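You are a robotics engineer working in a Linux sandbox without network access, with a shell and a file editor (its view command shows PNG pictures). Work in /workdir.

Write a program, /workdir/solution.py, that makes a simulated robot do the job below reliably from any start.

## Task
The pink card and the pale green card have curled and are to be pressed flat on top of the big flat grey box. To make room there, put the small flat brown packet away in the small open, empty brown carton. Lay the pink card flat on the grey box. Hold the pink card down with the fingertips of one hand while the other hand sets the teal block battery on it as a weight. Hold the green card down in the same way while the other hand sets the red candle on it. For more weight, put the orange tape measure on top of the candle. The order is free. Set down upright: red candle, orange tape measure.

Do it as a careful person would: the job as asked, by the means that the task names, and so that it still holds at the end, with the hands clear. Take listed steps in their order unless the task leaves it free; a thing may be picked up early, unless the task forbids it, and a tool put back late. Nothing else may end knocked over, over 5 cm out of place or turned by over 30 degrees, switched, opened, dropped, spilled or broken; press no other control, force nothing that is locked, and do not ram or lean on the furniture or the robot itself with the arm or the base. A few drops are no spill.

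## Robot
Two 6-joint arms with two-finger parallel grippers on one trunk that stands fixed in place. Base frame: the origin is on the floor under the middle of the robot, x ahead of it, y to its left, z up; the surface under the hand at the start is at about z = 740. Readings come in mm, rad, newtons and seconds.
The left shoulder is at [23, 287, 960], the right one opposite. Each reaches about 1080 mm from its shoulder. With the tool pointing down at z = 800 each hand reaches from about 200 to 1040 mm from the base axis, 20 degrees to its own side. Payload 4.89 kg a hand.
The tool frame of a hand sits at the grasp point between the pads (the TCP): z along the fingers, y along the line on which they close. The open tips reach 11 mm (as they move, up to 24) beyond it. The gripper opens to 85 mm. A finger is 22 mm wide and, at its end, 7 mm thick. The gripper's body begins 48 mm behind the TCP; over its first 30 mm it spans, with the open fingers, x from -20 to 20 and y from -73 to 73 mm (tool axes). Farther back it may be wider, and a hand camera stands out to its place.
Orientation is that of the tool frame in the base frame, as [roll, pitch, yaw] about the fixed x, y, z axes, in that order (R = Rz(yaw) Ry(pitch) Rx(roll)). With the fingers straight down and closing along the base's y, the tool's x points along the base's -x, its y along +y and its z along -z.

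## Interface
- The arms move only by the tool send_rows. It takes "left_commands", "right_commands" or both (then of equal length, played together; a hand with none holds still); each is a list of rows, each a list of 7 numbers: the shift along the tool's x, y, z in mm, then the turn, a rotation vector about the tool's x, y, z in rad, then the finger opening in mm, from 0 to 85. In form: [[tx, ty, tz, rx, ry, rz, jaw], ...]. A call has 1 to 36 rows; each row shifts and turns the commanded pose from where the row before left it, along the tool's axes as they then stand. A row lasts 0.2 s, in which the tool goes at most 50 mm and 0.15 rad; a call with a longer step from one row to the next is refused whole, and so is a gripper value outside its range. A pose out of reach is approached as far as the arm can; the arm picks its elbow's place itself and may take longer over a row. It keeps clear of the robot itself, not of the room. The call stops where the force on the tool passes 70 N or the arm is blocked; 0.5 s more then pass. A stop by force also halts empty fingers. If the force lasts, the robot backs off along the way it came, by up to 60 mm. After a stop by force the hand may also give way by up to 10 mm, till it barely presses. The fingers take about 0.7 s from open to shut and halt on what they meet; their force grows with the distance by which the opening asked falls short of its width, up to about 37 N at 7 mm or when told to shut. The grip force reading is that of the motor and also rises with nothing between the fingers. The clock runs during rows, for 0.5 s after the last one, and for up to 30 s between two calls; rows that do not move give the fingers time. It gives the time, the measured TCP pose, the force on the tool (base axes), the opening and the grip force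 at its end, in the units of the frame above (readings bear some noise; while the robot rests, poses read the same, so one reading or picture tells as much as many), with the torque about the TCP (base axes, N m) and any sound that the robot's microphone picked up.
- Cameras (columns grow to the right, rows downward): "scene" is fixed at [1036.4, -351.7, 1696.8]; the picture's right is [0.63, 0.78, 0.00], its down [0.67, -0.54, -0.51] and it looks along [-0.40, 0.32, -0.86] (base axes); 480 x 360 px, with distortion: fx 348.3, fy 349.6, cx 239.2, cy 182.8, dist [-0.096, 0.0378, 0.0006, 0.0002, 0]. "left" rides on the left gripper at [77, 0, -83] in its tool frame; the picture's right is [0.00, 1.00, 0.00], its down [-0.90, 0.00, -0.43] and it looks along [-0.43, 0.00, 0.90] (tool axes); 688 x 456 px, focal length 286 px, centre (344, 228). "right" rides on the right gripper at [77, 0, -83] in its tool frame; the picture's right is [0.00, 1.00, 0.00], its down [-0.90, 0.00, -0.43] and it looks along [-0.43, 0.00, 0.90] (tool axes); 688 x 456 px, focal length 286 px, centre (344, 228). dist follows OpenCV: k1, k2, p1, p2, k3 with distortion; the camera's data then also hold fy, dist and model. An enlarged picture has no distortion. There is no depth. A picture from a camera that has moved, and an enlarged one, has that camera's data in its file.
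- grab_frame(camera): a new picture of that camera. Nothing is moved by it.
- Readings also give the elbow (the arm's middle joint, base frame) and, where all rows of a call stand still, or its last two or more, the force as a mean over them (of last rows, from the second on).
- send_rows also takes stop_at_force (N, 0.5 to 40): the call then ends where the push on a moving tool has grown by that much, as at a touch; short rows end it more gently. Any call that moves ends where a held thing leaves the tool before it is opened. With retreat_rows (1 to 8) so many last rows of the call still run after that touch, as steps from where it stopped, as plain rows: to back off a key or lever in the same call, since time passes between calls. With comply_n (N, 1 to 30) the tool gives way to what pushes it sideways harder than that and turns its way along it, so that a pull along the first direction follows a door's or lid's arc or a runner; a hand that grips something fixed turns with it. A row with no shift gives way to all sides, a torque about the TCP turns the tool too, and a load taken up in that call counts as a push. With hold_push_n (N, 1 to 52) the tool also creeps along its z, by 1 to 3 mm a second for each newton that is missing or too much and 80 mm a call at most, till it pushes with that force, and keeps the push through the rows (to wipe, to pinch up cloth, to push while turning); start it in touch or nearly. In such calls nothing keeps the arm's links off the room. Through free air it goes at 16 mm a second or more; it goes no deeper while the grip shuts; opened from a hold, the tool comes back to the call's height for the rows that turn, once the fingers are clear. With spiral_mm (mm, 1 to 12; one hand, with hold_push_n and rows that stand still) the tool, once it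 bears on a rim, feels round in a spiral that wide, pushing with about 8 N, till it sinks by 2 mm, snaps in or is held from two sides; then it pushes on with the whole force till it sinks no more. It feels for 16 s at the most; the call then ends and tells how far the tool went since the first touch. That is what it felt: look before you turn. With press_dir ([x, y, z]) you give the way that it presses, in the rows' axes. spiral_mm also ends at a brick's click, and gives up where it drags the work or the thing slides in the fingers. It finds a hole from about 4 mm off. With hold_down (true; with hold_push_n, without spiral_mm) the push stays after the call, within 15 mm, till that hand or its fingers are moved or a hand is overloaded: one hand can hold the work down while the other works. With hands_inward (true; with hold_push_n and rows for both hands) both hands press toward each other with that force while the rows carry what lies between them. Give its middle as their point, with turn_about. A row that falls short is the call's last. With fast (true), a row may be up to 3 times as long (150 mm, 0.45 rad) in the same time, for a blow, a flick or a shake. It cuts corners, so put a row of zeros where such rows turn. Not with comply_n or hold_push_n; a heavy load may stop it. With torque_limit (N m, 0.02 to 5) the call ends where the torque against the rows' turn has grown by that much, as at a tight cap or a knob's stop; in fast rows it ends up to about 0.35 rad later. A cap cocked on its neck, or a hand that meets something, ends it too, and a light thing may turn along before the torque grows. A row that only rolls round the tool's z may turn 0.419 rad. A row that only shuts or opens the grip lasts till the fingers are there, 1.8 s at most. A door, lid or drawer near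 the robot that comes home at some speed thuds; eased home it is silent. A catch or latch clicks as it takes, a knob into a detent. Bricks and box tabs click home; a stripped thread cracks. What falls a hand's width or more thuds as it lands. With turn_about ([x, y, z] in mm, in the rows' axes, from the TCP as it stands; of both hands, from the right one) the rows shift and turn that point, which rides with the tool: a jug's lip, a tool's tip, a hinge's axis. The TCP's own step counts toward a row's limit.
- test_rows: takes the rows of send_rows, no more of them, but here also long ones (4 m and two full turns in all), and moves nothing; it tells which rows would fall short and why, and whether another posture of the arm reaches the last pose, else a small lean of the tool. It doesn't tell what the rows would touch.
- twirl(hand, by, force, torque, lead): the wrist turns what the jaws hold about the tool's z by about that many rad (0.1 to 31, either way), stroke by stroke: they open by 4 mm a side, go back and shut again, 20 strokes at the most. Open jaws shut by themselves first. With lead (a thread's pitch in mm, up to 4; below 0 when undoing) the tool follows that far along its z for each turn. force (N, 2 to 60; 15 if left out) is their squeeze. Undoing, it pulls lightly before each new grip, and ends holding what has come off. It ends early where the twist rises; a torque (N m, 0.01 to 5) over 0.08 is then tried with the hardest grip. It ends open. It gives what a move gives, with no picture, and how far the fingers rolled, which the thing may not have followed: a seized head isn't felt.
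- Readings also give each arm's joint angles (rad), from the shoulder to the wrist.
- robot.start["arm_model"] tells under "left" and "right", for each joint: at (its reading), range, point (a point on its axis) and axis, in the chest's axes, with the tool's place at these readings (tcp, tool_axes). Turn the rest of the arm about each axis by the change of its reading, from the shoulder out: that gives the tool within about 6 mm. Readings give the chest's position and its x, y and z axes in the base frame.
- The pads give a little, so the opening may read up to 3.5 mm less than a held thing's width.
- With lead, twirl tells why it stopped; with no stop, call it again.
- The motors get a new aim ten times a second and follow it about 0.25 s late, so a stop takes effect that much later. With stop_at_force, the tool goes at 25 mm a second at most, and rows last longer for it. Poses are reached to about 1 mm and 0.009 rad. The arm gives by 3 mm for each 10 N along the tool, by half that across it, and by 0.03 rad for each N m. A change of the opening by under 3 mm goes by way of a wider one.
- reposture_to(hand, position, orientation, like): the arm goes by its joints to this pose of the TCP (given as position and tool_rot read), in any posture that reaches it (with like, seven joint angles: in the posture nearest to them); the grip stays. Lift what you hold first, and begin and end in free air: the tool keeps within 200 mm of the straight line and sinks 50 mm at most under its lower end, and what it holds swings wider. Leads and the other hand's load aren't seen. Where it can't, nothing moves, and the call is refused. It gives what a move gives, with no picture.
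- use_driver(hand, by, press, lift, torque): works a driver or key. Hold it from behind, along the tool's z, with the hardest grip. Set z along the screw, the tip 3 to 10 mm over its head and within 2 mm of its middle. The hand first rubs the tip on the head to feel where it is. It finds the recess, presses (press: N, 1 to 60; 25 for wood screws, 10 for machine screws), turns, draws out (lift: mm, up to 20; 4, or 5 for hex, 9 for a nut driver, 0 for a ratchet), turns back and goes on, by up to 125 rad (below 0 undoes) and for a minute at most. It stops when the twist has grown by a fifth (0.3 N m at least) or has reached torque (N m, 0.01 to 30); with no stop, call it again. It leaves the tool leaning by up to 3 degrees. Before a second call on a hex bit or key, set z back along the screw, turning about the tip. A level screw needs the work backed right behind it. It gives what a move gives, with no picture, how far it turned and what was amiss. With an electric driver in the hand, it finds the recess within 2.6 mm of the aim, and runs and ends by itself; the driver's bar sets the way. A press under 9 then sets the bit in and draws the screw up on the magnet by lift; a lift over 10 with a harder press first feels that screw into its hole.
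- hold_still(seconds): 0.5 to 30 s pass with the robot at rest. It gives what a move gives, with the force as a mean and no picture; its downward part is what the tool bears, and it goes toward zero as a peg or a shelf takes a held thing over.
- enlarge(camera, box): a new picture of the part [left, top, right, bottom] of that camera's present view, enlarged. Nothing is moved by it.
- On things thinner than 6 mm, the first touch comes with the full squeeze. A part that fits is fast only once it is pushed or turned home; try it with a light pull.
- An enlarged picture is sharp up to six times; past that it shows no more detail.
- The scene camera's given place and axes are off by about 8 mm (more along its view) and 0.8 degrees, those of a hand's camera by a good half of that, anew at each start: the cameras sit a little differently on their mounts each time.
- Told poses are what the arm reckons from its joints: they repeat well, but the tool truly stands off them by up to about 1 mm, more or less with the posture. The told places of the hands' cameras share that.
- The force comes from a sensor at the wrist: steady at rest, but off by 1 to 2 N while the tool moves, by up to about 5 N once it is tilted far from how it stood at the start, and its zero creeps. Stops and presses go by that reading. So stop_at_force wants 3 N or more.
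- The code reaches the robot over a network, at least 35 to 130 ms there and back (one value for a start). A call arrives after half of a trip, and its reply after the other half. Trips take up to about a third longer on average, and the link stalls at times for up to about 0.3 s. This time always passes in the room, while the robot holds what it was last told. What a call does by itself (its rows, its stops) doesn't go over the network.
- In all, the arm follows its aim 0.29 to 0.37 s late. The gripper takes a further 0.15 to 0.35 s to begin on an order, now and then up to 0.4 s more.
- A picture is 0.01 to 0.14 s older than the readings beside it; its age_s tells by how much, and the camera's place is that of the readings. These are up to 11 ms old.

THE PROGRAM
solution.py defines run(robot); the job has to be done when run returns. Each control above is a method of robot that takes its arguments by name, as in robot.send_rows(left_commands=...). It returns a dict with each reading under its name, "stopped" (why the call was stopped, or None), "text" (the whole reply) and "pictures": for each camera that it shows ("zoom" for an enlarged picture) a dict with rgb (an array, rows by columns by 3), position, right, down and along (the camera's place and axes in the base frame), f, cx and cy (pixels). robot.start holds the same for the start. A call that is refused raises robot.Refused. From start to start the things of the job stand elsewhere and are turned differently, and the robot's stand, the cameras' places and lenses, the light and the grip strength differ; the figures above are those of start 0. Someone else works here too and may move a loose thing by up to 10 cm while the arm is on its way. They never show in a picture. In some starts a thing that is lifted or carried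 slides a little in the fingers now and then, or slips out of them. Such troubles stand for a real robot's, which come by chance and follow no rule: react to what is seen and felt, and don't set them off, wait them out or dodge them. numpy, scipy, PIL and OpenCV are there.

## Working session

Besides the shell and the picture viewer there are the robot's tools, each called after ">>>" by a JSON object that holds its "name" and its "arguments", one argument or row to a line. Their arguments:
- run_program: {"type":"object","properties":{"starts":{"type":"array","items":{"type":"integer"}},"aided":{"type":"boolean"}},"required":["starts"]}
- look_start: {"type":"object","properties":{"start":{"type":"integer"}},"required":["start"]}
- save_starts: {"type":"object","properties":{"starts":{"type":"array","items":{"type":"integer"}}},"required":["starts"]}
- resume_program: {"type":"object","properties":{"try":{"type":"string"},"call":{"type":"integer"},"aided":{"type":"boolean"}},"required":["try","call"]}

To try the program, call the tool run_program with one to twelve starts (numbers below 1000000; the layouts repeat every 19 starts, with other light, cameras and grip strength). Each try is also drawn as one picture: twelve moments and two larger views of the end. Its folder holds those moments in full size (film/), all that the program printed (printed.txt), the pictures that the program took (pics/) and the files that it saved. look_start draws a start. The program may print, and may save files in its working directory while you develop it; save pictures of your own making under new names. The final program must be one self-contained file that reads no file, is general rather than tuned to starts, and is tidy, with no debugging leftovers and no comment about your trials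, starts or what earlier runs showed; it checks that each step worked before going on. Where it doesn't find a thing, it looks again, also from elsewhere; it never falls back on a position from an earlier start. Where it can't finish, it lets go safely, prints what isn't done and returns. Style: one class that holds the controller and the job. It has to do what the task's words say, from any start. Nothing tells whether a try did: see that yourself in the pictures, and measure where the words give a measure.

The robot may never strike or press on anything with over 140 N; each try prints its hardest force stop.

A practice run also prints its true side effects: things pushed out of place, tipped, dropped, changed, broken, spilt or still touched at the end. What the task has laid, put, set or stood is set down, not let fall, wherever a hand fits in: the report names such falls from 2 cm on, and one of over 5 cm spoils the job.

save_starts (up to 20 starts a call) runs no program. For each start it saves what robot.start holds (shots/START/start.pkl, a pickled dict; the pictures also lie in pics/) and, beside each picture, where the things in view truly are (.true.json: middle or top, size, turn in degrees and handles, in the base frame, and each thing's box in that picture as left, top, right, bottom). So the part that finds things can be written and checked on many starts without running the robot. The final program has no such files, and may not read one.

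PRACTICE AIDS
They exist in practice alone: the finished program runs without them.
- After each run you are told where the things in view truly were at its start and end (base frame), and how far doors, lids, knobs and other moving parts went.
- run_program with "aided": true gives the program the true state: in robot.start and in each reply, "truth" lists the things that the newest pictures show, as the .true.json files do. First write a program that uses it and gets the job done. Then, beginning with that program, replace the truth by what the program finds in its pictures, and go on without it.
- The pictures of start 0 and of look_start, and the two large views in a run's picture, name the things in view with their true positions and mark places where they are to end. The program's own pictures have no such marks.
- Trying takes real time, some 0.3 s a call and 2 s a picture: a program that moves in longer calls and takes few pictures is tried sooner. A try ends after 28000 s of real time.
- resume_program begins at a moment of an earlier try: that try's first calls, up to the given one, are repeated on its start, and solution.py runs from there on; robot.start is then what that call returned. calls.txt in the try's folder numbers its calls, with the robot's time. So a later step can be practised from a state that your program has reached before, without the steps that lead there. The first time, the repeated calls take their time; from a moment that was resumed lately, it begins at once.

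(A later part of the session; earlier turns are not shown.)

View /workdir/runs/005_start0/film.png

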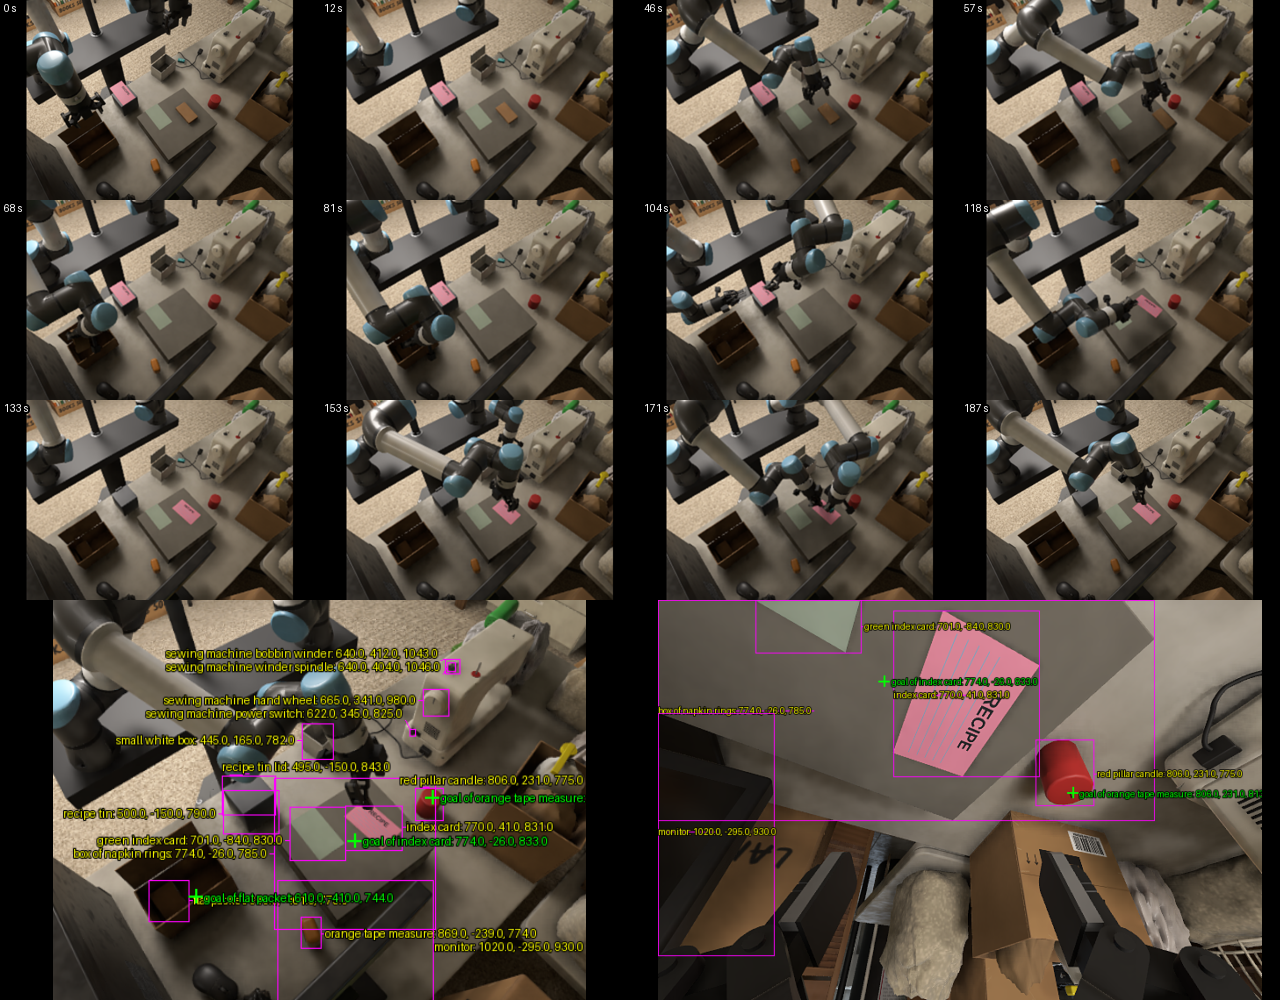

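```bash
cd /workdir && wc -l dev/core.py && sed -n 1,420p dev/core.py
```

```text
1258 dev/core.py
"""Presses two cards flat on the grey box under weights, after clearing the box.

Lengths are in mm, angles in rad, poses are 4 x 4 matrices in the base frame.
"""
from functools import partial
from itertools import product

import cv2
import numpy as np
from scipy import ndimage
from scipy.optimize import least_squares
from scipy.spatial import cKDTree
from scipy.spatial.transform import Rotation

inv, norm, deg = np.linalg.inv, np.linalg.norm, np.radians

# The robot: link lengths, the stand, and the balls (x, y, z, radius) that enclose each link.
SIDE = {"left": 1, "right": -1}
OTHER = {"left": "right", "right": "left"}
SHOULDER = np.array([60.0, 420.0, 960.0])
UPPER_ARM, FOREARM, WRIST_OFFSET, WRIST, HAND = 425.0, 392.0, 134.0, 100.0, 242.0
STAND = [((40, 0, 760), (240, 1100, 76)), ((10, 0, 1300), (50, 50, 1100))]
SHOULDER_BALLS = [(0, 0, -110, 68), (0, 0, -50, 62), (0, 0, 5, 64), (0, -70, 0, 62), (0, -150, 0, 64)]
UPPER_BALLS = [(0, -138, z, 50) for z in range(70, 400, 71)] + [(0, -150, 425, 64), (0, -70, 425, 60)]
FORE_BALLS = ([(0, -7, 0, 60)] + [(0, -7, z, 45) for z in range(56, 350, 56)]
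              + [(0, 12, 392, 46), (0, -30, 392, 45), (0, -80, 392, 43)])
WRIST_BALLS = [(-18, 0, 0, 46), (45, 0, 0, 44)]
HAND_BALLS = [(0, 0, -260, 46), (0, 0, -212, 44), (0, 0, -165, 44), (0, 0, -120, 44),
              (0, 18, -76, 24), (0, -18, -76, 24), (52, 0, -108, 14), (82, 0, -94, 23)]
ARM = len(SHOULDER_BALLS + UPPER_BALLS + FORE_BALLS + WRIST_BALLS)
PADS = 12
FINGER_HALF_WIDTH = 11.0
CAMERA = np.array([77.0, 0.0, -83.0])
DOWN = np.diag([-1.0, 1.0, -1.0, 1.0])

# The things: size (long, across, high), corner radius, and ranges of hue, saturation and brightness.
TABLE = 740.0
BOX, CARTON, WALL = np.array([300.0, 260.0, 90.0]), np.array([200.0, 110.0, 100.0]), 4.0
BOX_TOP, CARTON_RIM = TABLE + BOX[2], TABLE + CARTON[2]
THINGS = {
    "packet": dict(size=(105, 60, 18), round=0, colour=((20, 40), (0.22, 0.60), (0.55, 9))),
    "pink card": dict(size=(127, 76, 1), round=0, colour=((-65, -12), (0.16, 0.60), (0.60, 9))),
    "green card": dict(size=(127, 76, 1), round=0, colour=((110, 200), (0.06, 0.24), (0.70, 9))),
    "battery": dict(size=(45, 26, 17), round=2, colour=((168, 212), (0.22, 1), (0.25, 9))),
    "candle": dict(size=(60, 60, 70), round=2, colour=((-20, 12), (0.42, 1), (0.15, 9))),
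    "tape measure": dict(size=(60, 36, 68), round=11, colour=((18, 42), (0.60, 1), (0.38, 9))),
}
CARTON_INSIDE = ((12, 44), (0.50, 1), (0.06, 0.55))
WEIGHTS = {"battery": "pink card", "candle": "green card"}

# Where a hand looks from to map the table: x, y to its own side, z, forward tilt and turn in degrees.
SURVEY = [(450, 220, 1290, -15, 0), (360, 290, 1320, -10, -20), (460, 370, 1290, -15, 15),
          (380, 460, 1320, -5, -10), (480, 550, 1300, -5, 10), (590, 540, 1320, 15, 0),
          (710, 470, 1300, 25, -20), (620, 380, 1320, 20, 10), (740, 290, 1300, 25, -10),
          (620, 210, 1300, 10, -25)]
MAP_ORIGIN, MAP_SHAPE, MAP_CELL = np.array([200.0, -1200.0, 740.0]), (144, 300, 70), 8.0


def shift(x=0.0, y=0.0, z=0.0):
    """Pure shifts; the arguments may be arrays."""
    offset = np.stack(np.broadcast_arrays(x, y, z), -1)
    pose = np.zeros(offset.shape[:-1] + (4, 4)) + np.eye(4)
    pose[..., :3, 3] = offset
    return pose


def turn(axis, angle):
    """Pure turns about axis 0, 1 or 2; the angle may be an array."""
    pose = np.zeros(np.shape(angle) + (4, 4)) + np.eye(4)
    i, j = (axis + 1) % 3, (axis + 2) % 3
    pose[..., i, i] = pose[..., j, j] = np.cos(angle)
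    pose[..., j, i], pose[..., i, j] = np.sin(angle), -np.sin(angle)
    return pose


def screw(six):
    """The pose given by a shift and a rotation vector."""
    pose = shift(*six[:3])
    pose[:3, :3] = Rotation.from_rotvec(six[3:]).as_matrix()
    return pose


def pointing(yaw, tilt):
    """Tool axes with a level closing line and the fingers tilted from straight down toward yaw."""
    return turn(2, yaw) @ turn(1, -np.asarray(tilt)) @ DOWN


def place(pose, points):
    """Points given in the frame of a pose (or of many poses), in the base frame."""
    return np.asarray(points) @ np.swapaxes(pose[..., :3, :3], -1, -2) + pose[..., None, :3, 3]


def combinations(*values):
    """Every combination of the values, as one flat array for each argument."""
    return [a.ravel() for a in np.meshgrid(*values, indexing="ij")]


def box_distance(points, pose, size):
    """Signed distance from points to a box."""
    beyond = np.abs((points - pose[:3, 3]) @ pose[:3, :3]) - np.asarray(size) / 2
    return norm(np.maximum(beyond, 0), axis=-1) + np.minimum(beyond.max(-1), 0)


def ball_distance(balls, others):
    """For each ball, the gap to the nearest of the others."""
    a, b = balls[..., :3], others[:, :3]
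    squared = (a * a).sum(-1)[..., None] - 2 * a @ b.T + (b * b).sum(-1)
    return (np.sqrt(np.maximum(squared, 0)) - others[:, 3]).min(-1) - balls[..., 3]


def fingertip(gap):
    """How far the fingertips reach beyond the TCP at an opening."""
    return np.sqrt(57.15 ** 2 - (gap / 2 - 4.9) ** 2) - 32.6


def corners(name):
    """Points whose convex hull is the thing, in its own frame."""
    half, radius = np.array(THINGS[name]["size"]) / 2, THINGS[name]["round"]
    if name == "candle":
        angle, z = combinations(np.arange(24) * np.pi / 12, [1 - half[2], half[2] - 1])
        return np.stack([half[0] * np.cos(angle), half[0] * np.sin(angle), z], -1)
    signs = np.array(list(product((-1, 1), repeat=3)))
    if not radius:
        return signs * half
    outward = np.array(list(product((0, 1), repeat=3))[1:])
    return (signs[:, None] * (half - radius + radius * outward / norm(outward, axis=1)[:, None])).reshape(-1, 3)


class CardPresser:
    """Controls both arms and does the job. A step that goes wrong raises RuntimeError."""

    def __init__(self, robot):
        self.robot = robot
        self.reading = dict(robot.start)
        self.limits = {hand: np.delete(robot.start["arm_model"][hand]["range"], 2, axis=0) for hand in SIDE}
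        self.jaw = {hand: 85.0 for hand in SIDE}
        self.held = {hand: None for hand in SIDE}
        self.mount = {hand: np.eye(4) for hand in SIDE}
        self.white = {}
        self.at = {}
        self.origin = {}
        self.box = self.carton = self.clutter = None
        self.walls = []
        self.centre = np.array([450.0, 0.0])
        self.stowed = False
        self.weighted = set()

    # ---------------------------------------------------------------- the arms' geometry

    def tool(self, hand):
        pose = shift(*self.reading[hand + "_position"])
        pose[:3, :3] = Rotation.from_euler("xyz", self.reading[hand + "_tool_rot"]).as_matrix()
        return pose

    def joints(self, hand):
        return np.delete(self.reading[hand + "_joint angles"], 2)

    def gap(self, hand):
        return float(np.clip(self.reading[hand + "_finger_gap"], 0, 85))

    @staticmethod
    def links(hand, q):
        """Poses of the shoulder, upper arm, forearm, wrist and tool."""
        side, q = SIDE[hand], np.moveaxis(q, -1, 0)
        shoulder = shift(*SHOULDER * (1, side, 1)) @ turn(2, -side * q[0])
        upper = shoulder @ turn(1, q[1])
        fore = upper @ shift(z=UPPER_ARM) @ turn(1, q[2])
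        wrist = fore @ shift(0, -side * WRIST_OFFSET, FOREARM) @ turn(1, -q[3])
        flange = wrist @ shift(WRIST) @ turn(0, side * (q[4] - np.pi / 2)) @ turn(2, side * q[5])
        return shoulder, upper, fore, wrist, flange @ DOWN @ shift(z=HAND)

    @staticmethod
    def solve(hand, pose, flip=1):
        """Joint angles for tool poses, with the wrist bent one way (flip 1) or the other (-1); NaN out of reach."""
        side = SIDE[hand]
        x, y, z = np.moveaxis(pose[..., :3, 3] - HAND * pose[..., :3, 2] - SHOULDER * (1, side, 1), -1, 0)
        with np.errstate(invalid="ignore"):
            heading = np.arctan2(y, x) + side * np.arcsin(WRIST_OFFSET / np.hypot(x, y))
            m = turn(2, -heading) @ pose @ DOWN
            pitch = np.arctan2(flip * m[..., 0, 2], flip * m[..., 2, 2])
            out = np.sqrt(x * x + y * y - WRIST_OFFSET ** 2) - WRIST * np.cos(pitch)
            up = z + WRIST * np.sin(pitch)
            elbow = np.arccos((out ** 2 + up ** 2 - UPPER_ARM ** 2 - FOREARM ** 2) / (2 * UPPER_ARM * FOREARM))
            lift = np.arctan2(out, up) - np.arctan2(FOREARM * np.sin(elbow), UPPER_ARM + FOREARM * np.cos(elbow))
            return np.stack([-side * heading, lift, elbow, (lift + elbow - pitch + 1.3) % (2 * np.pi) - 1.3,
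                             flip * np.arccos(side * m[..., 1, 2]),
                             side * np.arctan2(flip * m[..., 1, 0], flip * m[..., 1, 1])], -1)

    @staticmethod
    def finger_balls(gap):
        """Balls round the finger linkages and, last, the pads, in the tool frame."""
        half, tip = gap / 2, fingertip(gap)
        swing = 0.718 - np.arcsin((half - 4.9) / 57.15)
        knuckle = np.array([0, 30.6 + 31.7 * np.cos(swing - 0.12), -84 + 31.7 * np.sin(swing - 0.12), 10])
        joint = np.array([0, half + 26, tip - 50, 11])
        links = [knuckle, (2 * knuckle + joint) / 3, (knuckle + 2 * joint) / 3, joint]
        links += [(x, half + 8, tip - 46, 10) for x in (-10, 10)]
        links += [(x, half / 2 + 10, tip / 2 - 62, 10) for x in (-10, 10)]
        pads = [(x * (11 - r), half + r, tip - back, r) for x in (-1, 1) for back, r in ((4, 4), (16, 7), (30, 7))]
        return np.vstack([np.array(part) * (1, side, 1, 1) for part in (links, pads) for side in (-1, 1)])

    def balls(self, hand, q=None, gap=None):
        """Balls that enclose an arm, for one posture or many; by default as it stands."""
        frames = self.links(hand, self.joints(hand) if q is None else q)
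        gripper = np.vstack([HAND_BALLS, self.finger_balls(self.gap(hand) if gap is None else gap)])
        parts = [np.array(part) * (1, SIDE[hand], 1, 1)
                 for part in (SHOULDER_BALLS, UPPER_BALLS, FORE_BALLS, WRIST_BALLS, gripper)]
        centres = np.concatenate([place(frame, part[:, :3]) for frame, part in zip(frames, parts)], -2)
        radii = np.broadcast_to(np.vstack(parts)[:, 3:], centres.shape[:-1] + (1,))
        return np.concatenate([centres, radii], -1)

    def load_balls(self, hand, q=None):
        """Balls on the outline of what the hand holds."""
        name, grasp = self.held[hand]
        points = np.array(list(product((-0.47, 0, 0.47), repeat=3))) * THINGS[name]["size"]
        centres = place(self.links(hand, self.joints(hand) if q is None else q)[-1] @ inv(grasp), points)
        return np.concatenate([centres, np.full(centres.shape[:-1] + (1,), 4.0)], -1)

    def body(self, hand):
        """Balls round an arm as it stands, with its load."""
        return np.vstack([self.balls(hand)] + ([self.load_balls(hand)] if self.held[hand] else []))

    # ---------------------------------------------------------------- clearance

    def solids(self, things):
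        """Poses and sizes of all that has a known shape."""
        return ([(shift(*middle), size) for middle, size in STAND] + [(self.box @ shift(z=-BOX[2] / 2), BOX)]
                + [(self.carton @ pose, size) for pose, size in self.walls]
                + [(pose, THINGS[name]["size"]) for name, pose in things.items()])

    def without(self, name):
        return {other: pose for other, pose in self.at.items() if other != name}

    def room(self, balls, things=None):
        """Gaps from balls to the mapped clutter, and to the surfaces whose shape is known."""
        points, radii = balls[..., :3], balls[..., 3]
        cells = np.moveaxis((points - MAP_ORIGIN) / MAP_CELL, -1, 0)
        clutter = ndimage.map_coordinates(self.clutter, cells, order=1, mode="nearest")
        known = points[..., 2] - TABLE
        for pose, size in self.solids(self.at if things is None else things):
            near = (np.abs(points - pose[:3, 3]) < np.abs(pose[:3, :3]) @ size / 2 + 110).all(-1)
            known[near] = np.minimum(known[near], box_distance(points[near], pose, size))
        return clutter - radii, known - radii

    def risk(self, hand, q, gap, things=None, others=None, touch=False, spare=0.0, loaded=False):
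        """How near each posture comes to anything: near 0 is roomy, 1 is tight.

        With touch the pads are meant to meet something; spare widens all margins.
        """
        balls = self.balls(hand, q, gap)
        arm, moving = balls[:, :ARM], balls[:, len(SHOULDER_BALLS) + 2:-PADS if touch else None]
        if loaded:
            moving = np.concatenate([moving, self.load_balls(hand, q)], 1)
        size = np.clip(moving[0, :, 3], 4, 45)
        clutter, known = self.room(moving, things)
        terms = [(size / 8 + spare - clutter) / (6 + size / 3),
                 (np.minimum(0.75 * size - 4.5, 10) + spare - known) / (0.6 + size / 4)]
        if others is not None:
            terms.append((10 + spare - ball_distance(np.hstack([arm[:, :5], moving]), others).min(1, keepdims=True)) / 14)
        own, gripper = arm[:, :-5], balls[:, ARM + 2:ARM + len(HAND_BALLS) + 1]
        apart = norm(gripper[:, :, None, :3] - own[:, None, :, :3], axis=-1) - gripper[:, :, 3:] - own[:, None, :, 3]
        terms.append((8 - apart.min(2)) / 8)
        return np.exp(np.minimum(3 * np.concatenate(terms, 1), 60)).sum(1) ** (1 / 3)

    def rate(self, hand, poses, gap, penalty=0.0, after=None, **how):
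        """Rates runs of tool poses (step, option) that follow on a posture, each with the wrist bent both ways.

        Returns the usable ones, best first, as (cost, option, joint angles of each step).
        """
        penalty = np.broadcast_to(penalty, poses.shape[1])
        options = np.flatnonzero(penalty < np.inf)
        q = np.concatenate([self.solve(hand, poses[:, options], flip) for flip in (1, -1)], 1)
        options = np.tile(options, 2)
        low, high = self.limits[hand].T
        slack = np.minimum(q - low, high - q)
        slack[..., 2] = np.minimum(slack[..., 2], q[..., 2] - 0.2)
        slack[..., 4] = np.minimum(slack[..., 4] - 0.1, np.abs(q[..., 4]) - 0.25)
        slack = slack.min((0, 2))
        usable = np.flatnonzero((slack > 0.05) & (np.ptp(q, axis=0).max(-1) < 1.2))
        after = self.joints(hand) if after is None else after
        cost = (penalty[options] + 0.6 * np.exp(-slack / 0.15) + 0.04 * np.abs(q[0] - after).sum(-1)
                + 0.3 * (q[0, :, 4] < 0) + 0.4 * (q[0, :, 4] * after[4] < 0) + np.maximum(q[0, :, 0] - 0.5, 0))
        worst = np.zeros(len(cost))
        for step in q[::-1]:
            if len(usable):
                worst[usable] = np.maximum(worst[usable], self.risk(hand, step[usable], gap, **how))
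                usable = usable[worst[usable] < 1.5]
        cost += 2 * worst * (1 + worst)
        return [(cost[i], options[i], q[:, i]) for i in usable[np.argsort(cost[usable])]]

    # ---------------------------------------------------------------- moving

    def rows(self, hand, poses):
        steps = inv(np.concatenate([self.tool(hand)[None], poses[:-1]])) @ poses
        return np.c_[steps[:, :3, 3], Rotation.from_matrix(steps[:, :3, :3]).as_rotvec(),
                     np.full(len(steps), self.jaw[hand])]

    def send(self, paths, **options):
        """Moves the hands through the poses given for each; returns why it was stopped, or None."""
        for first in range(0, len(next(iter(paths.values()))), 36):
            commands = {hand + "_commands": self.rows(hand, poses[first:first + 36]).tolist()
                        for hand, poses in paths.items()}
            reply = self.robot.send_rows(**commands, **options)
            self.reading.update(reply)
            self.check_loads()
            if reply["stopped"]:
                return reply["stopped"]
        return None

    def check_loads(self):
        """Notices a thing that has left the fingers."""
        for hand, load in self.held.items():
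            if load and self.jaw[hand] > 0 and self.gap(hand) < self.jaw[hand] + 4:
                self.at[load[0]] = self.tool(hand) @ inv(load[1])
                self.held[hand] = None
                raise RuntimeError(f"the {load[0]} slipped out of the fingers")

    def line(self, hand, goal, step=25.0, **options):
        """Moves the tool straight to a pose; returns why it was stopped, or None."""
        start = self.tool(hand)
        way = goal[:3, 3] - start[:3, 3]
        spin = Rotation.from_matrix(start[:3, :3].T @ goal[:3, :3]).as_rotvec()
        count = int(max(norm(way) / step, norm(spin) / 0.08)) + 1
        poses = [shift(*way * k) @ start @ screw(np.r_[0, 0, 0, spin * k]) for k in np.arange(1, count + 1) / count]
        return self.send({hand: np.array(poses)}, **options)

    def reach(self, hand, goal, step=25.0):
        """A straight move that has to arrive."""
        stopped = self.line(hand, goal, step)
        if norm(self.tool(hand)[:3, 3] - goal[:3, 3]) > 8:
            raise RuntimeError(f"the {hand} hand did not arrive ({stopped or 'it fell short'})")

    def set_jaw(self, hand, opening):
        self.jaw[hand] = float(np.clip(opening, 0, 85))
        self.send({hand: self.tool(hand)[None]})

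    def sample(self, hand, route, step):
        """Postures along straight stretches in joint space, no more than a row apart."""
        dense = np.vstack([np.linspace(a, b, 80) for a, b in zip(route, route[1:])])
        poses = self.links(hand, dense)[-1]
        moves = inv(poses[:-1]) @ poses[1:]
        effort = np.max([norm(moves[:, :3, 3], axis=1) / step,
                         Rotation.from_matrix(moves[:, :3, :3]).magnitude() / (0.003 * step),
                         np.abs(np.diff(dense, axis=0)).max(1) / (0.004 * step)], 0)
        along = np.r_[0, np.cumsum(effort + 1e-9)]
        marks = np.linspace(0, along[-1], int(along[-1]) + 2)
        return np.stack([np.interp(marks, along, column) for column in dense.T], -1)

    def stretch_risk(self, hand, start, end, others, gap):
        q = self.sample(hand, [start, end], 20.0)
        return self.risk(hand, q, gap, others=others, spare=10.0, loaded=bool(self.held[hand])), len(q)

    def route(self, hand, goal):
        """Corner postures of a clear way to a goal posture, or None."""
        others = self.body(OTHER[hand])
        start, gap = self.joints(hand), max(self.gap(hand), self.jaw[hand] if not self.held[hand] else 0)
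        low, high = self.limits[hand].T
        rated = {}

        def detours(q):
            pose = self.links(hand, q)[-1]
            inward = SHOULDER[:2] * (1, SIDE[hand]) - pose[:2, 3]
            back, up = combinations([0, 0.25], [60, 140, 240, 340])
            lifted = self.solve(hand, shift(*np.outer(inward, back), up) @ pose, np.sign(q[4]))
            swung = [q - (0, k, 0, k, 0, 0) for k in (0.3, 0.7)]
            return [q] + [p for p in [*lifted, *swung] if np.all((low < p) & (p < high)) and np.abs(p - q).max() < 1.5]

        def cost(way):
            total = 0.0
            for a, b in zip(way, way[1:]):
                key = a.tobytes() + b.tobytes()
                if key not in rated:
                    risks, length = self.stretch_risk(hand, a, b, others, gap)
                    ends = [risks[i] for i, q in ((0, a), (-1, b)) if q is start or q is goal]
                    excess = max(risks.max() - 1.05 * max(ends + [0]), 0)
                    rated[key] = np.inf if excess > 0 and risks.max() > 1 else length + 10 * np.minimum(risks, 2) @ np.minimum(risks, 2)
                total += rated[key]
                if total == np.inf:
                    break
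            return total

        ways = [[start, a, b, goal] for a in detours(start) for b in detours(goal)]
        ways.sort(key=lambda way: np.abs(np.diff(way, axis=0))[:, :3].sum())
        clear = []
        for way in ways:
            if cost(way) < np.inf:
                clear.append(way)
            if len(clear) == 12:
                break
        noise = np.random.default_rng(0).normal(size=(60, 6)) * (0.4, 0.3, 0.4, 0.6, 0.5, 0.8) - (0, 0.3, 0.1, 0, 0, 0)
        for k, offset in enumerate([] if clear else noise):
            way = ways[k % len(ways)]
            way = way[:2] + [np.clip((way[1] + way[2]) / 2 + offset, low + 0.2, high - 0.2)] + way[2:]
            if cost(way) < np.inf:
                return way
        return min(clear, key=cost, default=None)

    def travel(self, hand, goal, then=(), alone=False):
        """Takes an arm to a posture by a clear way.

        Unless it is to go alone, the other arm first makes room for it and for the postures in then.
        """
        other, needed = OTHER[hand], np.vstack([goal, *then])
        way = self.route(hand, goal) if alone or self.apart(hand, needed) > 35 else None
        for mover in () if alone else (other, hand, other):
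            if way is None:
                self.make_way(mover, needed if mover == other else None)
                way = self.route(hand, goal) if self.apart(hand, needed) > 20 else None
        if way is None:
            raise RuntimeError(f"no clear way for the {hand} arm")
        self.follow(hand, way)

    def apart(self, hand, postures):
        """The least gap between an arm in these postures and the other as it stands."""
        return ball_distance(self.balls(hand, postures, 85.0), self.body(OTHER[hand])).min()

    def make_way(self, hand, needed=None):
        """Draws an arm back to its own side, well clear of the postures that the other needs."""
        other = OTHER[hand]
        x, y, z, yaw = combinations([280, 380, 480], np.arange(250, 800, 110), [1020, 1140, 1260], [-1.6, -0.8, 0, 0.8, 1.6])
```

```bash
cd /workdir && sed -n 420,830p dev/core.py
```

```text
        x, y, z, yaw = combinations([280, 380, 480], np.arange(250, 800, 110), [1020, 1140, 1260], [-1.6, -0.8, 0, 0.8, 1.6])
        poses = turn(2, yaw) @ self.tool(hand) if self.held[hand] else pointing(yaw, 0)
        poses[:, :3, 3] = np.c_[x, SIDE[hand] * y, z]
        postures = [self.joints(other)] if needed is None else self.sample(other, [self.joints(other), *needed], 120.0)
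        swept = self.balls(other, np.array(postures))[:, 7:ARM + len(HAND_BALLS) + 4].reshape(-1, 4)
        options = self.rate(hand, poses[None], self.gap(hand), np.abs(y - 450) / 1000, spare=25.0, loaded=bool(self.held[hand]))
        spots = [(cost + np.exp((60 - ball_distance(self.balls(hand, q[0])[7:], swept).min()) / 40), q[0])
                 for cost, _, q in options[:150]]
        for _, q in sorted(spots, key=lambda spot: spot[0])[:4]:
            way = self.route(hand, q)
            if way is not None:
                self.follow(hand, way)
                return

    def follow(self, hand, way):
        """Runs a way in rows; where the wrist passes straight, the arm goes by its joints."""
        q = self.sample(hand, way, 40.0)[1:]
        while len(q):
            straight = np.abs(q[:, 4]) < 0.2
            count = int(np.argmax(straight)) if straight.any() else len(q)
            if count:
                stopped = self.send({hand: self.links(hand, q[:count])[-1]})
            else:
                count = int(np.argmin(straight)) + 1
                pose = self.links(hand, q[count - 1])[-1]
                reply = self.robot.reposture_to(
                    hand=hand, position=pose[:3, 3].tolist(), like=np.insert(q[count - 1], 2, 0).tolist(),
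                    orientation=Rotation.from_matrix(pose[:3, :3]).as_euler("xyz").tolist())
                self.reading.update(reply)
                stopped = reply["stopped"]
            if np.abs(self.joints(hand) - q[count - 1]).max() > 0.12:
                raise RuntimeError(f"the {hand} arm did not arrive ({stopped or 'it fell short'})")
            q = q[count:]

    # ---------------------------------------------------------------- pictures

    def snap(self, hand):
        """A picture of a hand's camera, with its pose and the pixels that the robot leaves free."""
        return self.as_view(hand, self.robot.grab_frame(camera=hand)["pictures"][hand])

    def as_view(self, hand, picture):
        told = np.eye(4)
        told[:3] = np.stack([picture[key] for key in ("right", "down", "along", "position")], 1)
        lens = np.array([[picture["f"], 0, picture["cx"] - 0.5], [0, picture["f"], picture["cy"] - 0.5], [0, 0, 1]])
        view = dict(hand=hand, rgb=picture["rgb"], told=told, pose=told @ self.mount[hand], lens=lens, blobs={})
        hidden = np.zeros(view["rgb"].shape[:2], np.uint8)
        for balls, own in ((self.balls(hand)[ARM + len(HAND_BALLS):], True), (self.balls(OTHER[hand]), False)):
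            pixels, depths = self.project(view, balls[:, :3])
            for pixel, depth, radius in zip(pixels, depths, balls[:, 3]):
                if depth > radius:
                    cv2.circle(hidden, pixel.astype(int).tolist(), int(lens[0, 0] * (1.1 * radius + 3) / depth), 1, -1)
            if own:
                hidden = np.maximum.accumulate(hidden, axis=0)
                hidden[-32:] = 1
        view["free"] = 1 - hidden
        view["inner"] = cv2.erode(view["free"], np.ones((7, 7)), borderType=cv2.BORDER_CONSTANT, borderValue=0)
        return view

    @staticmethod
    def project(view, points):
        """Pixels and depths of points."""
        seen = (points - view["pose"][:3, 3]) @ view["pose"][:3, :3] @ view["lens"].T
        return seen[..., :2] / np.maximum(seen[..., 2:], 1), seen[..., 2]

    @staticmethod
    def ground(view, pixel, height):
        """Where the ray of a pixel meets a height."""
        ray = view["pose"][:3, :3] @ inv(view["lens"]) @ np.r_[pixel, 1]
        return view["pose"][:3, 3] + ray * (height - view["pose"][2, 3]) / min(ray[2], -1e-3)

    def balance(self, hand, views):
        """Takes what is nearly grey in a camera's pictures as its white."""
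        pixels = np.vstack([view["rgb"][::6, ::6].reshape(-1, 3) for view in views]).astype(float)
        top = pixels.max(1)
        grey = pixels[(np.ptp(pixels, axis=1) < 0.28 * top) & (top > 70) & (top < 245)]
        self.white[hand] = np.median(grey / grey.mean(1, keepdims=True), 0) * np.median(grey)

    def coloured(self, view, colour):
        """The free pixels within ranges of hue, saturation and brightness."""
        if "hsv" not in view:
            rgb = cv2.GaussianBlur((view["rgb"] / self.white[view["hand"]]).astype(np.float32), (0, 0), 1.0)
            view["hsv"] = cv2.cvtColor(rgb, cv2.COLOR_RGB2HSV)
            view["hsv"][..., 0] = (view["hsv"][..., 0] + 90) % 360 - 90
        low, high = np.array(colour, float).T
        return cv2.inRange(view["hsv"], low, high) & view["free"]

    def blobs(self, view, name):
        """Outlines of the patches that have a thing's colour."""
        if name not in view["blobs"]:
            mask = cv2.morphologyEx(self.coloured(view, THINGS[name]["colour"]), cv2.MORPH_OPEN, np.ones((3, 3)))
            mask = cv2.morphologyEx(mask, cv2.MORPH_CLOSE, np.ones((5, 5)))
            outlines = cv2.findContours(mask, cv2.RETR_EXTERNAL, cv2.CHAIN_APPROX_NONE)[0]
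            view["blobs"][name] = [outline[:, 0] for outline in outlines if cv2.contourArea(outline) > 30]
        return view["blobs"][name]

    @staticmethod
    def outside(pixels, shape):
        """How far pixels lie outside the convex hull of a shape's points (negative inside)."""
        hull = shape[cv2.convexHull(shape.astype(np.float32), returnPoints=False)[:, 0]].astype(float)
        edges = np.roll(hull, -1, 0) - hull
        normals = edges[:, ::-1] * (1, -1) / (norm(edges, axis=1)[:, None] + 1e-9)
        return (pixels @ normals.T - (hull * normals).sum(1)).max(1)

    # ---------------------------------------------------------------- finding things

    def sightings(self, name, views, pose, slack):
        """For each view that shows the thing about there: the view, its patch and points on its own edge."""
        found = []
        for view in views:
            shape, depth = self.project(view, place(pose, corners(name)))
            if depth.min() < 30:
                continue
            reach = slack * view["lens"][0, 0] / depth.mean()
            parts = [blob for blob in self.blobs(view, name) if np.mean(self.outside(blob, shape) < reach) > 0.7]
            if parts:
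                patch = np.vstack(parts)
                edge = patch[(self.outside(patch, patch) > -1.5) & (view["inner"][patch[:, 1], patch[:, 0]] > 0)]
                if len(edge) > 15:
                    found.append((view, patch, edge[np.linspace(0, len(edge) - 1, 48).astype(int)]))
        return found

    def overlap(self, name, pose, view, patch):
        """How well a patch and the thing's outline agree (0 to 1), and how much of the outline is in sight."""
        shape = cv2.convexHull(self.project(view, place(pose, corners(name)))[0].round().astype(np.int32))
        model, seen = (cv2.fillConvexPoly(np.zeros_like(view["free"]), hull, 1) & view["free"]
                       for hull in (shape, cv2.convexHull(patch)))
        area = cv2.countNonZero(model)
        return cv2.countNonZero(model & seen) / max(cv2.countNonZero(model | seen), 1), area / (cv2.contourArea(shape) + 1)

    def fit(self, name, views, pose, spread, axes=np.eye(3), slack=25.0):
        """Fits a thing's outline to its patches, shifting and turning it by about spread along the axes.

        Returns the pose and the agreement in each view that shows enough of it.
        """
        spread, points = np.array(spread, float), corners(name)
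        frame = shift(*pose[:3, 3])
        frame[:3, :3] = axes
        free, rest = spread > 0, inv(frame) @ pose

        def moved(x):
            six = np.zeros(6)
            six[free] = x * spread[free]
            return frame @ screw(six) @ rest

        def misfit(x, seen):
            shape, errors = place(moved(x), points), [0.7 * x]
            for view, _, edge in seen:
                pixels, depth = self.project(view, shape)
                errors.append((self.outside(edge, pixels) + 0.5) * np.sqrt(300 * depth.mean()) / view["lens"][0, 0])
            return np.concatenate(errors)

        x, seen = np.zeros(free.sum()), []
        for loss, reach in (("soft_l1", slack), ("cauchy", 10.0)):
            seen = self.sightings(name, views, moved(x), reach)
            if seen:
                x = least_squares(misfit, x, loss=loss, f_scale=1.5, args=(seen,), ftol=1e-3, max_nfev=25).x
        scores = [self.overlap(name, moved(x), view, patch) for view, patch, _ in seen]
        return moved(x), [agreement for agreement, share in scores if share > 0.45]

    def on_box(self, point, margin=0.0):
        return bool((np.abs(place(inv(self.box), [point])[0, :2]) < BOX[:2] / 2 - margin).all())

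    def rests(self, name):
        """The ways a thing may rest: its axes and the height of its middle."""
        levels = [TABLE, BOX_TOP]
        if name == "tape measure":
            levels.append(BOX_TOP + THINGS["candle"]["size"][2] + 1)
        ways = [(np.eye(4), level + THINGS[name]["size"][2] / 2) for level in levels]
        if name == "pink card":
            ways.append((turn(1, 1e-3), BOX_TOP + 20))
        return ways

    @staticmethod
    def freedom(name, pose):
        """How far a fit may shift and turn a thing: only a card that lies askew may leave its level."""
        if name == "pink card" and pose[2, 2] < 1 - 1e-9:
            return 30, 30, 25, 0.2, 0.2, 0.8
        return 30, 30, 0, 0, 0, 0 if name == "candle" else 0.8

    def locate(self, name, views, near=None):
        """Finds a thing in the views by colour and shape and notes its pose; tells whether it did."""
        size = np.array(THINGS[name]["size"], float)
        largest = size.prod() / size.min()
        guesses = []
        for axes, height in self.rests(name):
            spots = []
            for view in views:
                for blob in self.blobs(view, name):
                    hull = cv2.convexHull(blob)
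                    spot = self.ground(view, (blob.min(0) + blob.max(0)) / 2, height)
                    area = cv2.contourArea(hull) * (self.project(view, spot)[1] / view["lens"][0, 0]) ** 2
                    within = norm(spot[:2] - (self.centre if near is None else near[:2])) < (900 if near is None else 250)
                    borne = self.box is None or 0 < 1 - axes[2, 2] < 0.1 or self.on_box(spot) == (height > BOX_TOP)
                    if within and borne and 0.25 < area / largest < 2.6:
                        spots.append(spot)
            spots = np.reshape(spots, (-1, 3))
            for _ in range(2):
                if len(spots):
                    close = norm(spots[:, None] - spots, axis=-1) < 28
                    group = close[close.sum(1).argmax()]
                    guesses.append((group.sum(), shift(*np.median(spots[group], 0)), axes))
                    spots = spots[~group]
        most = max([count for count, _, _ in guesses], default=0)
        best = (0.0, None)
        for count, spot, axes in guesses:
            if count < 0.4 * most:
                continue
            chosen = sorted((seen[0] for seen in self.sightings(name, views, spot @ axes, 45.0)),
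                            key=lambda view: norm(view["pose"][:3, 3] - spot[:3, 3]))[:8]
            spread = self.freedom(name, axes)
            for yaw in (0, np.pi / 3, -np.pi / 3)[:3 if spread[5] else 1]:
                pose, scores = self.fit(name, chosen, spot @ turn(2, yaw) @ axes, spread, slack=45.0)
                merit = sum(max(score - 0.65, 0) for score in scores) * (0.9 if spread[2] else 1)
                if merit > best[0] and len(scores) >= min(len(views) // 4, 2):
                    best = (merit, pose)
        if best[1] is not None:
            self.at[name] = best[1]
        return best[1] is not None

    def track(self, name, views):
        """Corrects a thing's pose from new views, or finds it nearby; tells whether it was seen."""
        pose, scores = self.fit(name, views, self.at[name], self.freedom(name, self.at[name]))
        if max(scores, default=0) > 0.8:
            self.at[name] = pose
            return True
        return self.locate(name, views, near=self.at[name][:3, 3])

    def overhead(self, view, image, xs, ys, height):
        """An image of a view laid on a level grid, and the weight that it deserves there."""
        pixels, depth = self.project(view, np.stack(np.broadcast_arrays(xs[:, None], ys, height), -1))
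        u, v = np.moveaxis(pixels.astype(np.float32), -1, 0)
        weight = cv2.remap(view["inner"], u, v, cv2.INTER_NEAREST) * (depth > 50) / np.maximum(depth, 50) ** 2
        return cv2.remap(image, u, v, cv2.INTER_LINEAR), weight

    def rectangle(self, views, size, height, middle, reach, yaws):
        """The level rectangle near a point whose sides lie best on edges in the views: its pose and score."""
        cell, (long, across) = 2.0, np.round(np.asarray(size[:2]) / 4).astype(int)
        span = int((reach + norm(size[:2]) / 2) / cell) + 2
        steps = np.arange(-span, span + 1) * cell
        edges, total = 0.0, 1e-12
        for view in views:
            light = np.log(view["rgb"].astype(np.float32).mean(2) + 12)
            image, weight = self.overhead(view, light, middle[0] + steps, middle[1] + steps, height)
            gx, gy = np.gradient(cv2.GaussianBlur(image, (0, 0), 0.8))
            edges = edges + np.stack([gx * gx, gx * gy, gy * gy], -1) * (weight / (gx * gx + gy * gy + 9e-4))[..., None]
            total = total + weight[..., None]
        edges, best = (edges / total).astype(np.float32), (-1.0, None)
        inside = np.hypot(steps[:, None], steps) <= reach
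        for yaw in yaws:
            c, s = np.cos(yaw), np.sin(yaw)
            level = cv2.warpAffine(edges, cv2.getRotationMatrix2D((span, span), -np.degrees(yaw), 1), edges.shape[:2])
            ends = cv2.blur(level @ np.float32([c * c, 2 * c * s, s * s]), (2 * across + 1, 1))
            sides = cv2.blur(level @ np.float32([s * s, -2 * c * s, c * c]), (1, 2 * long + 1))
            score = sum(np.sqrt(np.roll(ends, k * long, 0).clip(0)) + np.sqrt(np.roll(sides, k * across, 1).clip(0))
                        for k in (-1, 1)) * inside / 4
            i, j = np.unravel_index(score.argmax(), score.shape)
            if score[i, j] > best[0]:
                best = (score[i, j], shift(*middle[:2], height) @ turn(2, yaw) @ shift(steps[i], steps[j]))
        return best[1], best[0]

    def find_carton(self, views):
        """The carton's rim: round a dark brown patch that stays put at the rim's height from every side."""
        xs, ys = np.arange(250, 1100, 10.0), np.arange(-1000, 1000, 10.0)
        laid = [self.overhead(view, self.coloured(view, CARTON_INSIDE), xs, ys, CARTON_RIM) for view in views]
        brown = sum(mask * weight for mask, weight in laid) / (sum(weight for _, weight in laid) + 1e-5)
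        peak, rims = cv2.blur(brown, (7, 7)) - cv2.blur(brown, (31, 31)), []
        for _ in range(3):
            i, j = np.unravel_index(peak.argmax(), peak.shape)
            rims.append(self.rectangle(views, CARTON - WALL, CARTON_RIM, (xs[i], ys[j]), 90, deg(np.arange(0, 180, 3))))
            peak[np.hypot(xs[:, None] - xs[i], ys - ys[j]) < 150] = -1
        return max(rims, key=lambda rim: rim[1])

    # ---------------------------------------------------------------- mapping the table

    def calibrate(self, views):
        """Finds how each camera really sits on its hand, from features that several views share."""
        sift, features, pairs = cv2.SIFT_create(900, contrastThreshold=0.015), [], []
        for view in views:
            points, marks = sift.detectAndCompute(cv2.cvtColor(view["rgb"], cv2.COLOR_RGB2GRAY), view["inner"])
            rays = np.array([(p.pt[0] - 0.25, p.pt[1] - 0.25, 1) for p in points]) @ inv(view["lens"]).T
            features.append((rays / norm(rays, axis=1)[:, None], marks))
        told = np.array([view["told"] for view in views])
        for i, j in product(range(len(views)), repeat=2):
            if i < j and 50 < norm(told[i, :3, 3] - told[j, :3, 3]) < 480:
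                pairs += [(i, j, *features[i][0][a.queryIdx], *features[j][0][a.trainIdx])
                          for a, b in cv2.BFMatcher().knnMatch(features[i][1], features[j][1], k=2)
                          if a.distance < 0.7 * b.distance]
        pairs, spread = np.array(pairs), np.array([4, 4, 4, 0.007, 0.007, 0.007])

        def mounts(x):
            return {hand: screw(six * spread) for hand, six in zip(SIDE, x.reshape(2, 6))}

        def misfit(x, pairs):
            mount = mounts(x)
            first, second = (told @ np.array([mount[view["hand"]] for view in views]))[pairs[:, :2].T.astype(int)]
            a, b = (first[:, :3, :3] @ pairs[:, 2:5, None])[..., 0], (second[:, :3, :3] @ pairs[:, 5:, None])[..., 0]
            across_a, across_b = (np.cross(first[:, :3, 3] - second[:, :3, 3], ray) for ray in (a, b))
            return views[0]["lens"][0, 0] * (across_a * b).sum(1) / np.sqrt((across_a ** 2 + across_b ** 2).sum(1))

        x = np.zeros(12)
        for limit in (5.0, 1.5):
            good = pairs[np.abs(misfit(x, pairs)) < limit]
            x = least_squares(lambda x: np.r_[misfit(x, good), 1.5 * x], x, loss="soft_l1", f_scale=0.5).x
        self.mount = mounts(x)
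        for view in views:
            view["pose"] = view["told"] @ self.mount[view["hand"]]

    @staticmethod
    def depth_points(view, neighbours):
        """Points in space for the pixels of a view that its neighbours match at one depth only."""
        def small(image):
            return cv2.resize(image, None, fx=0.5, fy=0.5, interpolation=cv2.INTER_AREA)

        def mean(image):
            return cv2.blur(image, (5, 5))

        lens = np.array([[0.5, 0, -0.25], [0, 0.5, -0.25], [0, 0, 1]]) @ view["lens"]
        (image, usable), *rest = [(np.sqrt(small(v["rgb"].astype(np.float32).mean(2)) + 4), small(v["inner"]))
                                  for v in [view] + neighbours]
        average = mean(image)
        variance = mean(image * image) - average ** 2 + 0.01
        nearness = np.linspace(1 / 1500, 1 / 150, 110)
        match, count = np.zeros((2, len(nearness)) + image.shape, np.float32)
        for neighbour, (other, valid) in zip(neighbours, rest):
            between = inv(neighbour["pose"]) @ view["pose"]
            for k, near in enumerate(nearness):
                plane = lens @ (between[:3, :3] + np.outer(between[:3, 3], (0, 0, near))) @ inv(lens)
                warped, seen = (cv2.warpPerspective(source, plane, image.shape[::-1], flags=kind | cv2.WARP_INVERSE_MAP)
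                                for source, kind in ((other, cv2.INTER_LINEAR), (valid, cv2.INTER_NEAREST)))
                level = mean(warped)
                alike = 2 * (mean(warped * image) - level * average) / (mean(warped * warped) - level ** 2 + variance)
                match[k] += seen * np.maximum(alike, 0)
                count[k] += seen
        match /= np.maximum(count, 2)
        v, u = np.nonzero((match[1:-1].max(0) > 0.6) & (usable > 0))
        curves = match[:, v, u]
        k = curves[1:-1].argmax(0) + 1
        before, best, after = (curves[k + d, np.arange(len(k))] for d in (-1, 0, 1))
        sure = best - (curves * (np.abs(np.arange(len(nearness))[:, None] - k) > 3)).max(0) > 0.06
        between = np.clip((after - before) / np.maximum(2 * (2 * best - before - after), 1e-6), -0.5, 0.5)
        near = nearness[k] + between * (nearness[1] - nearness[0])
        return place(view["pose"], np.c_[u, v, np.ones(len(u))] @ inv(lens).T / near[:, None])[sure]

    def point_cloud(self, views):
        """Points above the table on which at least three views agree."""
        clouds = []
        for view in views:
            same = [v for v in views if v is not view and v["hand"] == view["hand"]]
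            same.sort(key=lambda v: norm(v["pose"][:3, 3] - view["pose"][:3, 3]))
            points = self.depth_points(view, same[:4])
            cells = (points - MAP_ORIGIN) / MAP_CELL
            clouds.append(points[((cells > (1, 1, 5)) & (cells < np.subtract(MAP_SHAPE, (1, 1, 8)))).all(1)])
        points = np.vstack(clouds)
        points = points[sum(cKDTree(cloud).query(points, distance_upper_bound=8)[0] < 8 for cloud in clouds) >= 3]
        return points[cKDTree(points).query(points, k=[12], distance_upper_bound=15)[0][:, 0] < 15]

    def carton_walls(self, points):
        """The carton's walls in its own frame, each as high as the points over it reach (an open flap)."""
        local, walls = place(inv(self.carton), points), []
        for axis, side in product((0, 1), (-1, 1)):
            size, middle = CARTON.copy(), np.zeros(3)
            size[axis], middle[axis] = WALL, side * (CARTON[axis] - WALL) / 2
            over = local[(np.abs(local[:, axis] - middle[axis] - 10 * side) < 20) & (local[:, 2] > 30)
                         & (np.abs(local[:, 1 - axis]) < CARTON[1 - axis] / 2 - 25) & (local[:, 2] < 130), 2]
            flap = np.percentile(over, 90) + 5 if len(over) > 30 else 0.0
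            walls.append((shift(*middle[:2], (flap - size[2]) / 2), size + (0, 0, flap)))
            if flap:
                middle[axis] += 10 * side
                size[axis] = 20
                walls.append((shift(*middle[:2], flap / 2), (*size[:2], flap)))
        return walls

    def build_map(self, points):
        """Keeps the box and the carton as shapes, and all that is no thing of the job as a distance field."""
        self.walls = self.carton_walls(points)
        known = [(self.box @ shift(z=-BOX[2] / 2 - 10), BOX, 24), (self.box, (*BOX[:2] - 30, 50), 18),
                 (self.carton @ shift(z=-CARTON[2] / 2), CARTON, 24)]
        known += [(self.carton @ pose, size, 20) for pose, size in self.walls]
        known += [(pose, THINGS[name]["size"], 24) for name, pose in self.at.items() if name != "pink card"]
        if "pink card" in self.at:
            known.append((self.at["pink card"] @ shift(self.raised_end() * 75), (30, 120, 160), 16))
        for pose, size, margin in known:
            points = points[box_distance(points, pose, size) > margin]
        cells = np.round((points - MAP_ORIGIN) / MAP_CELL).astype(int)
        count = np.zeros(MAP_SHAPE)
        np.add.at(count, tuple(cells.T), 1)
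        low = np.arange(MAP_SHAPE[2]) * MAP_CELL < 135
        count[low & (27 * ndimage.uniform_filter(count, 3) < 55)] = 0
        cluster = ndimage.label(count, np.ones((3, 3, 3)))[0]
        weight = np.bincount(cluster.ravel(), count.ravel())
        cells = np.argwhere(weight[cluster] >= np.where(low, 200, 45))
        heights = np.full(MAP_SHAPE[:2], -1)
        np.maximum.at(heights, (cells[:, 0], cells[:, 1]), cells[:, 2])
        tall = ndimage.grey_dilation(np.where(heights * MAP_CELL > 280, heights, -1), 3)
        for bridge in ((19, 1), (1, 19)):
            heights = np.maximum(heights, ndimage.grey_erosion(ndimage.grey_closing(tall, bridge), 3))
        self.clutter = MAP_CELL * ndimage.distance_transform_edt(np.arange(MAP_SHAPE[2]) > heights[..., None])

    def move_both(self, goals):
        """Takes both arms at once to postures high over the table."""
        count = max(len(self.sample(hand, [self.joints(hand), q], 42.0)) for hand, q in goals.items()) + 1
        stopped = self.send({hand: self.links(hand, np.linspace(self.joints(hand), q, count)[1:])[-1]
                             for hand, q in goals.items()})
        if stopped:
            raise RuntimeError(f"the arms were stopped while looking round ({stopped})")

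    def look_round(self):
        """Takes overlapping pictures of the whole work area from above."""
        views = []
        for x, y, z, tilt, yaw in SURVEY:
            goals = {}
```

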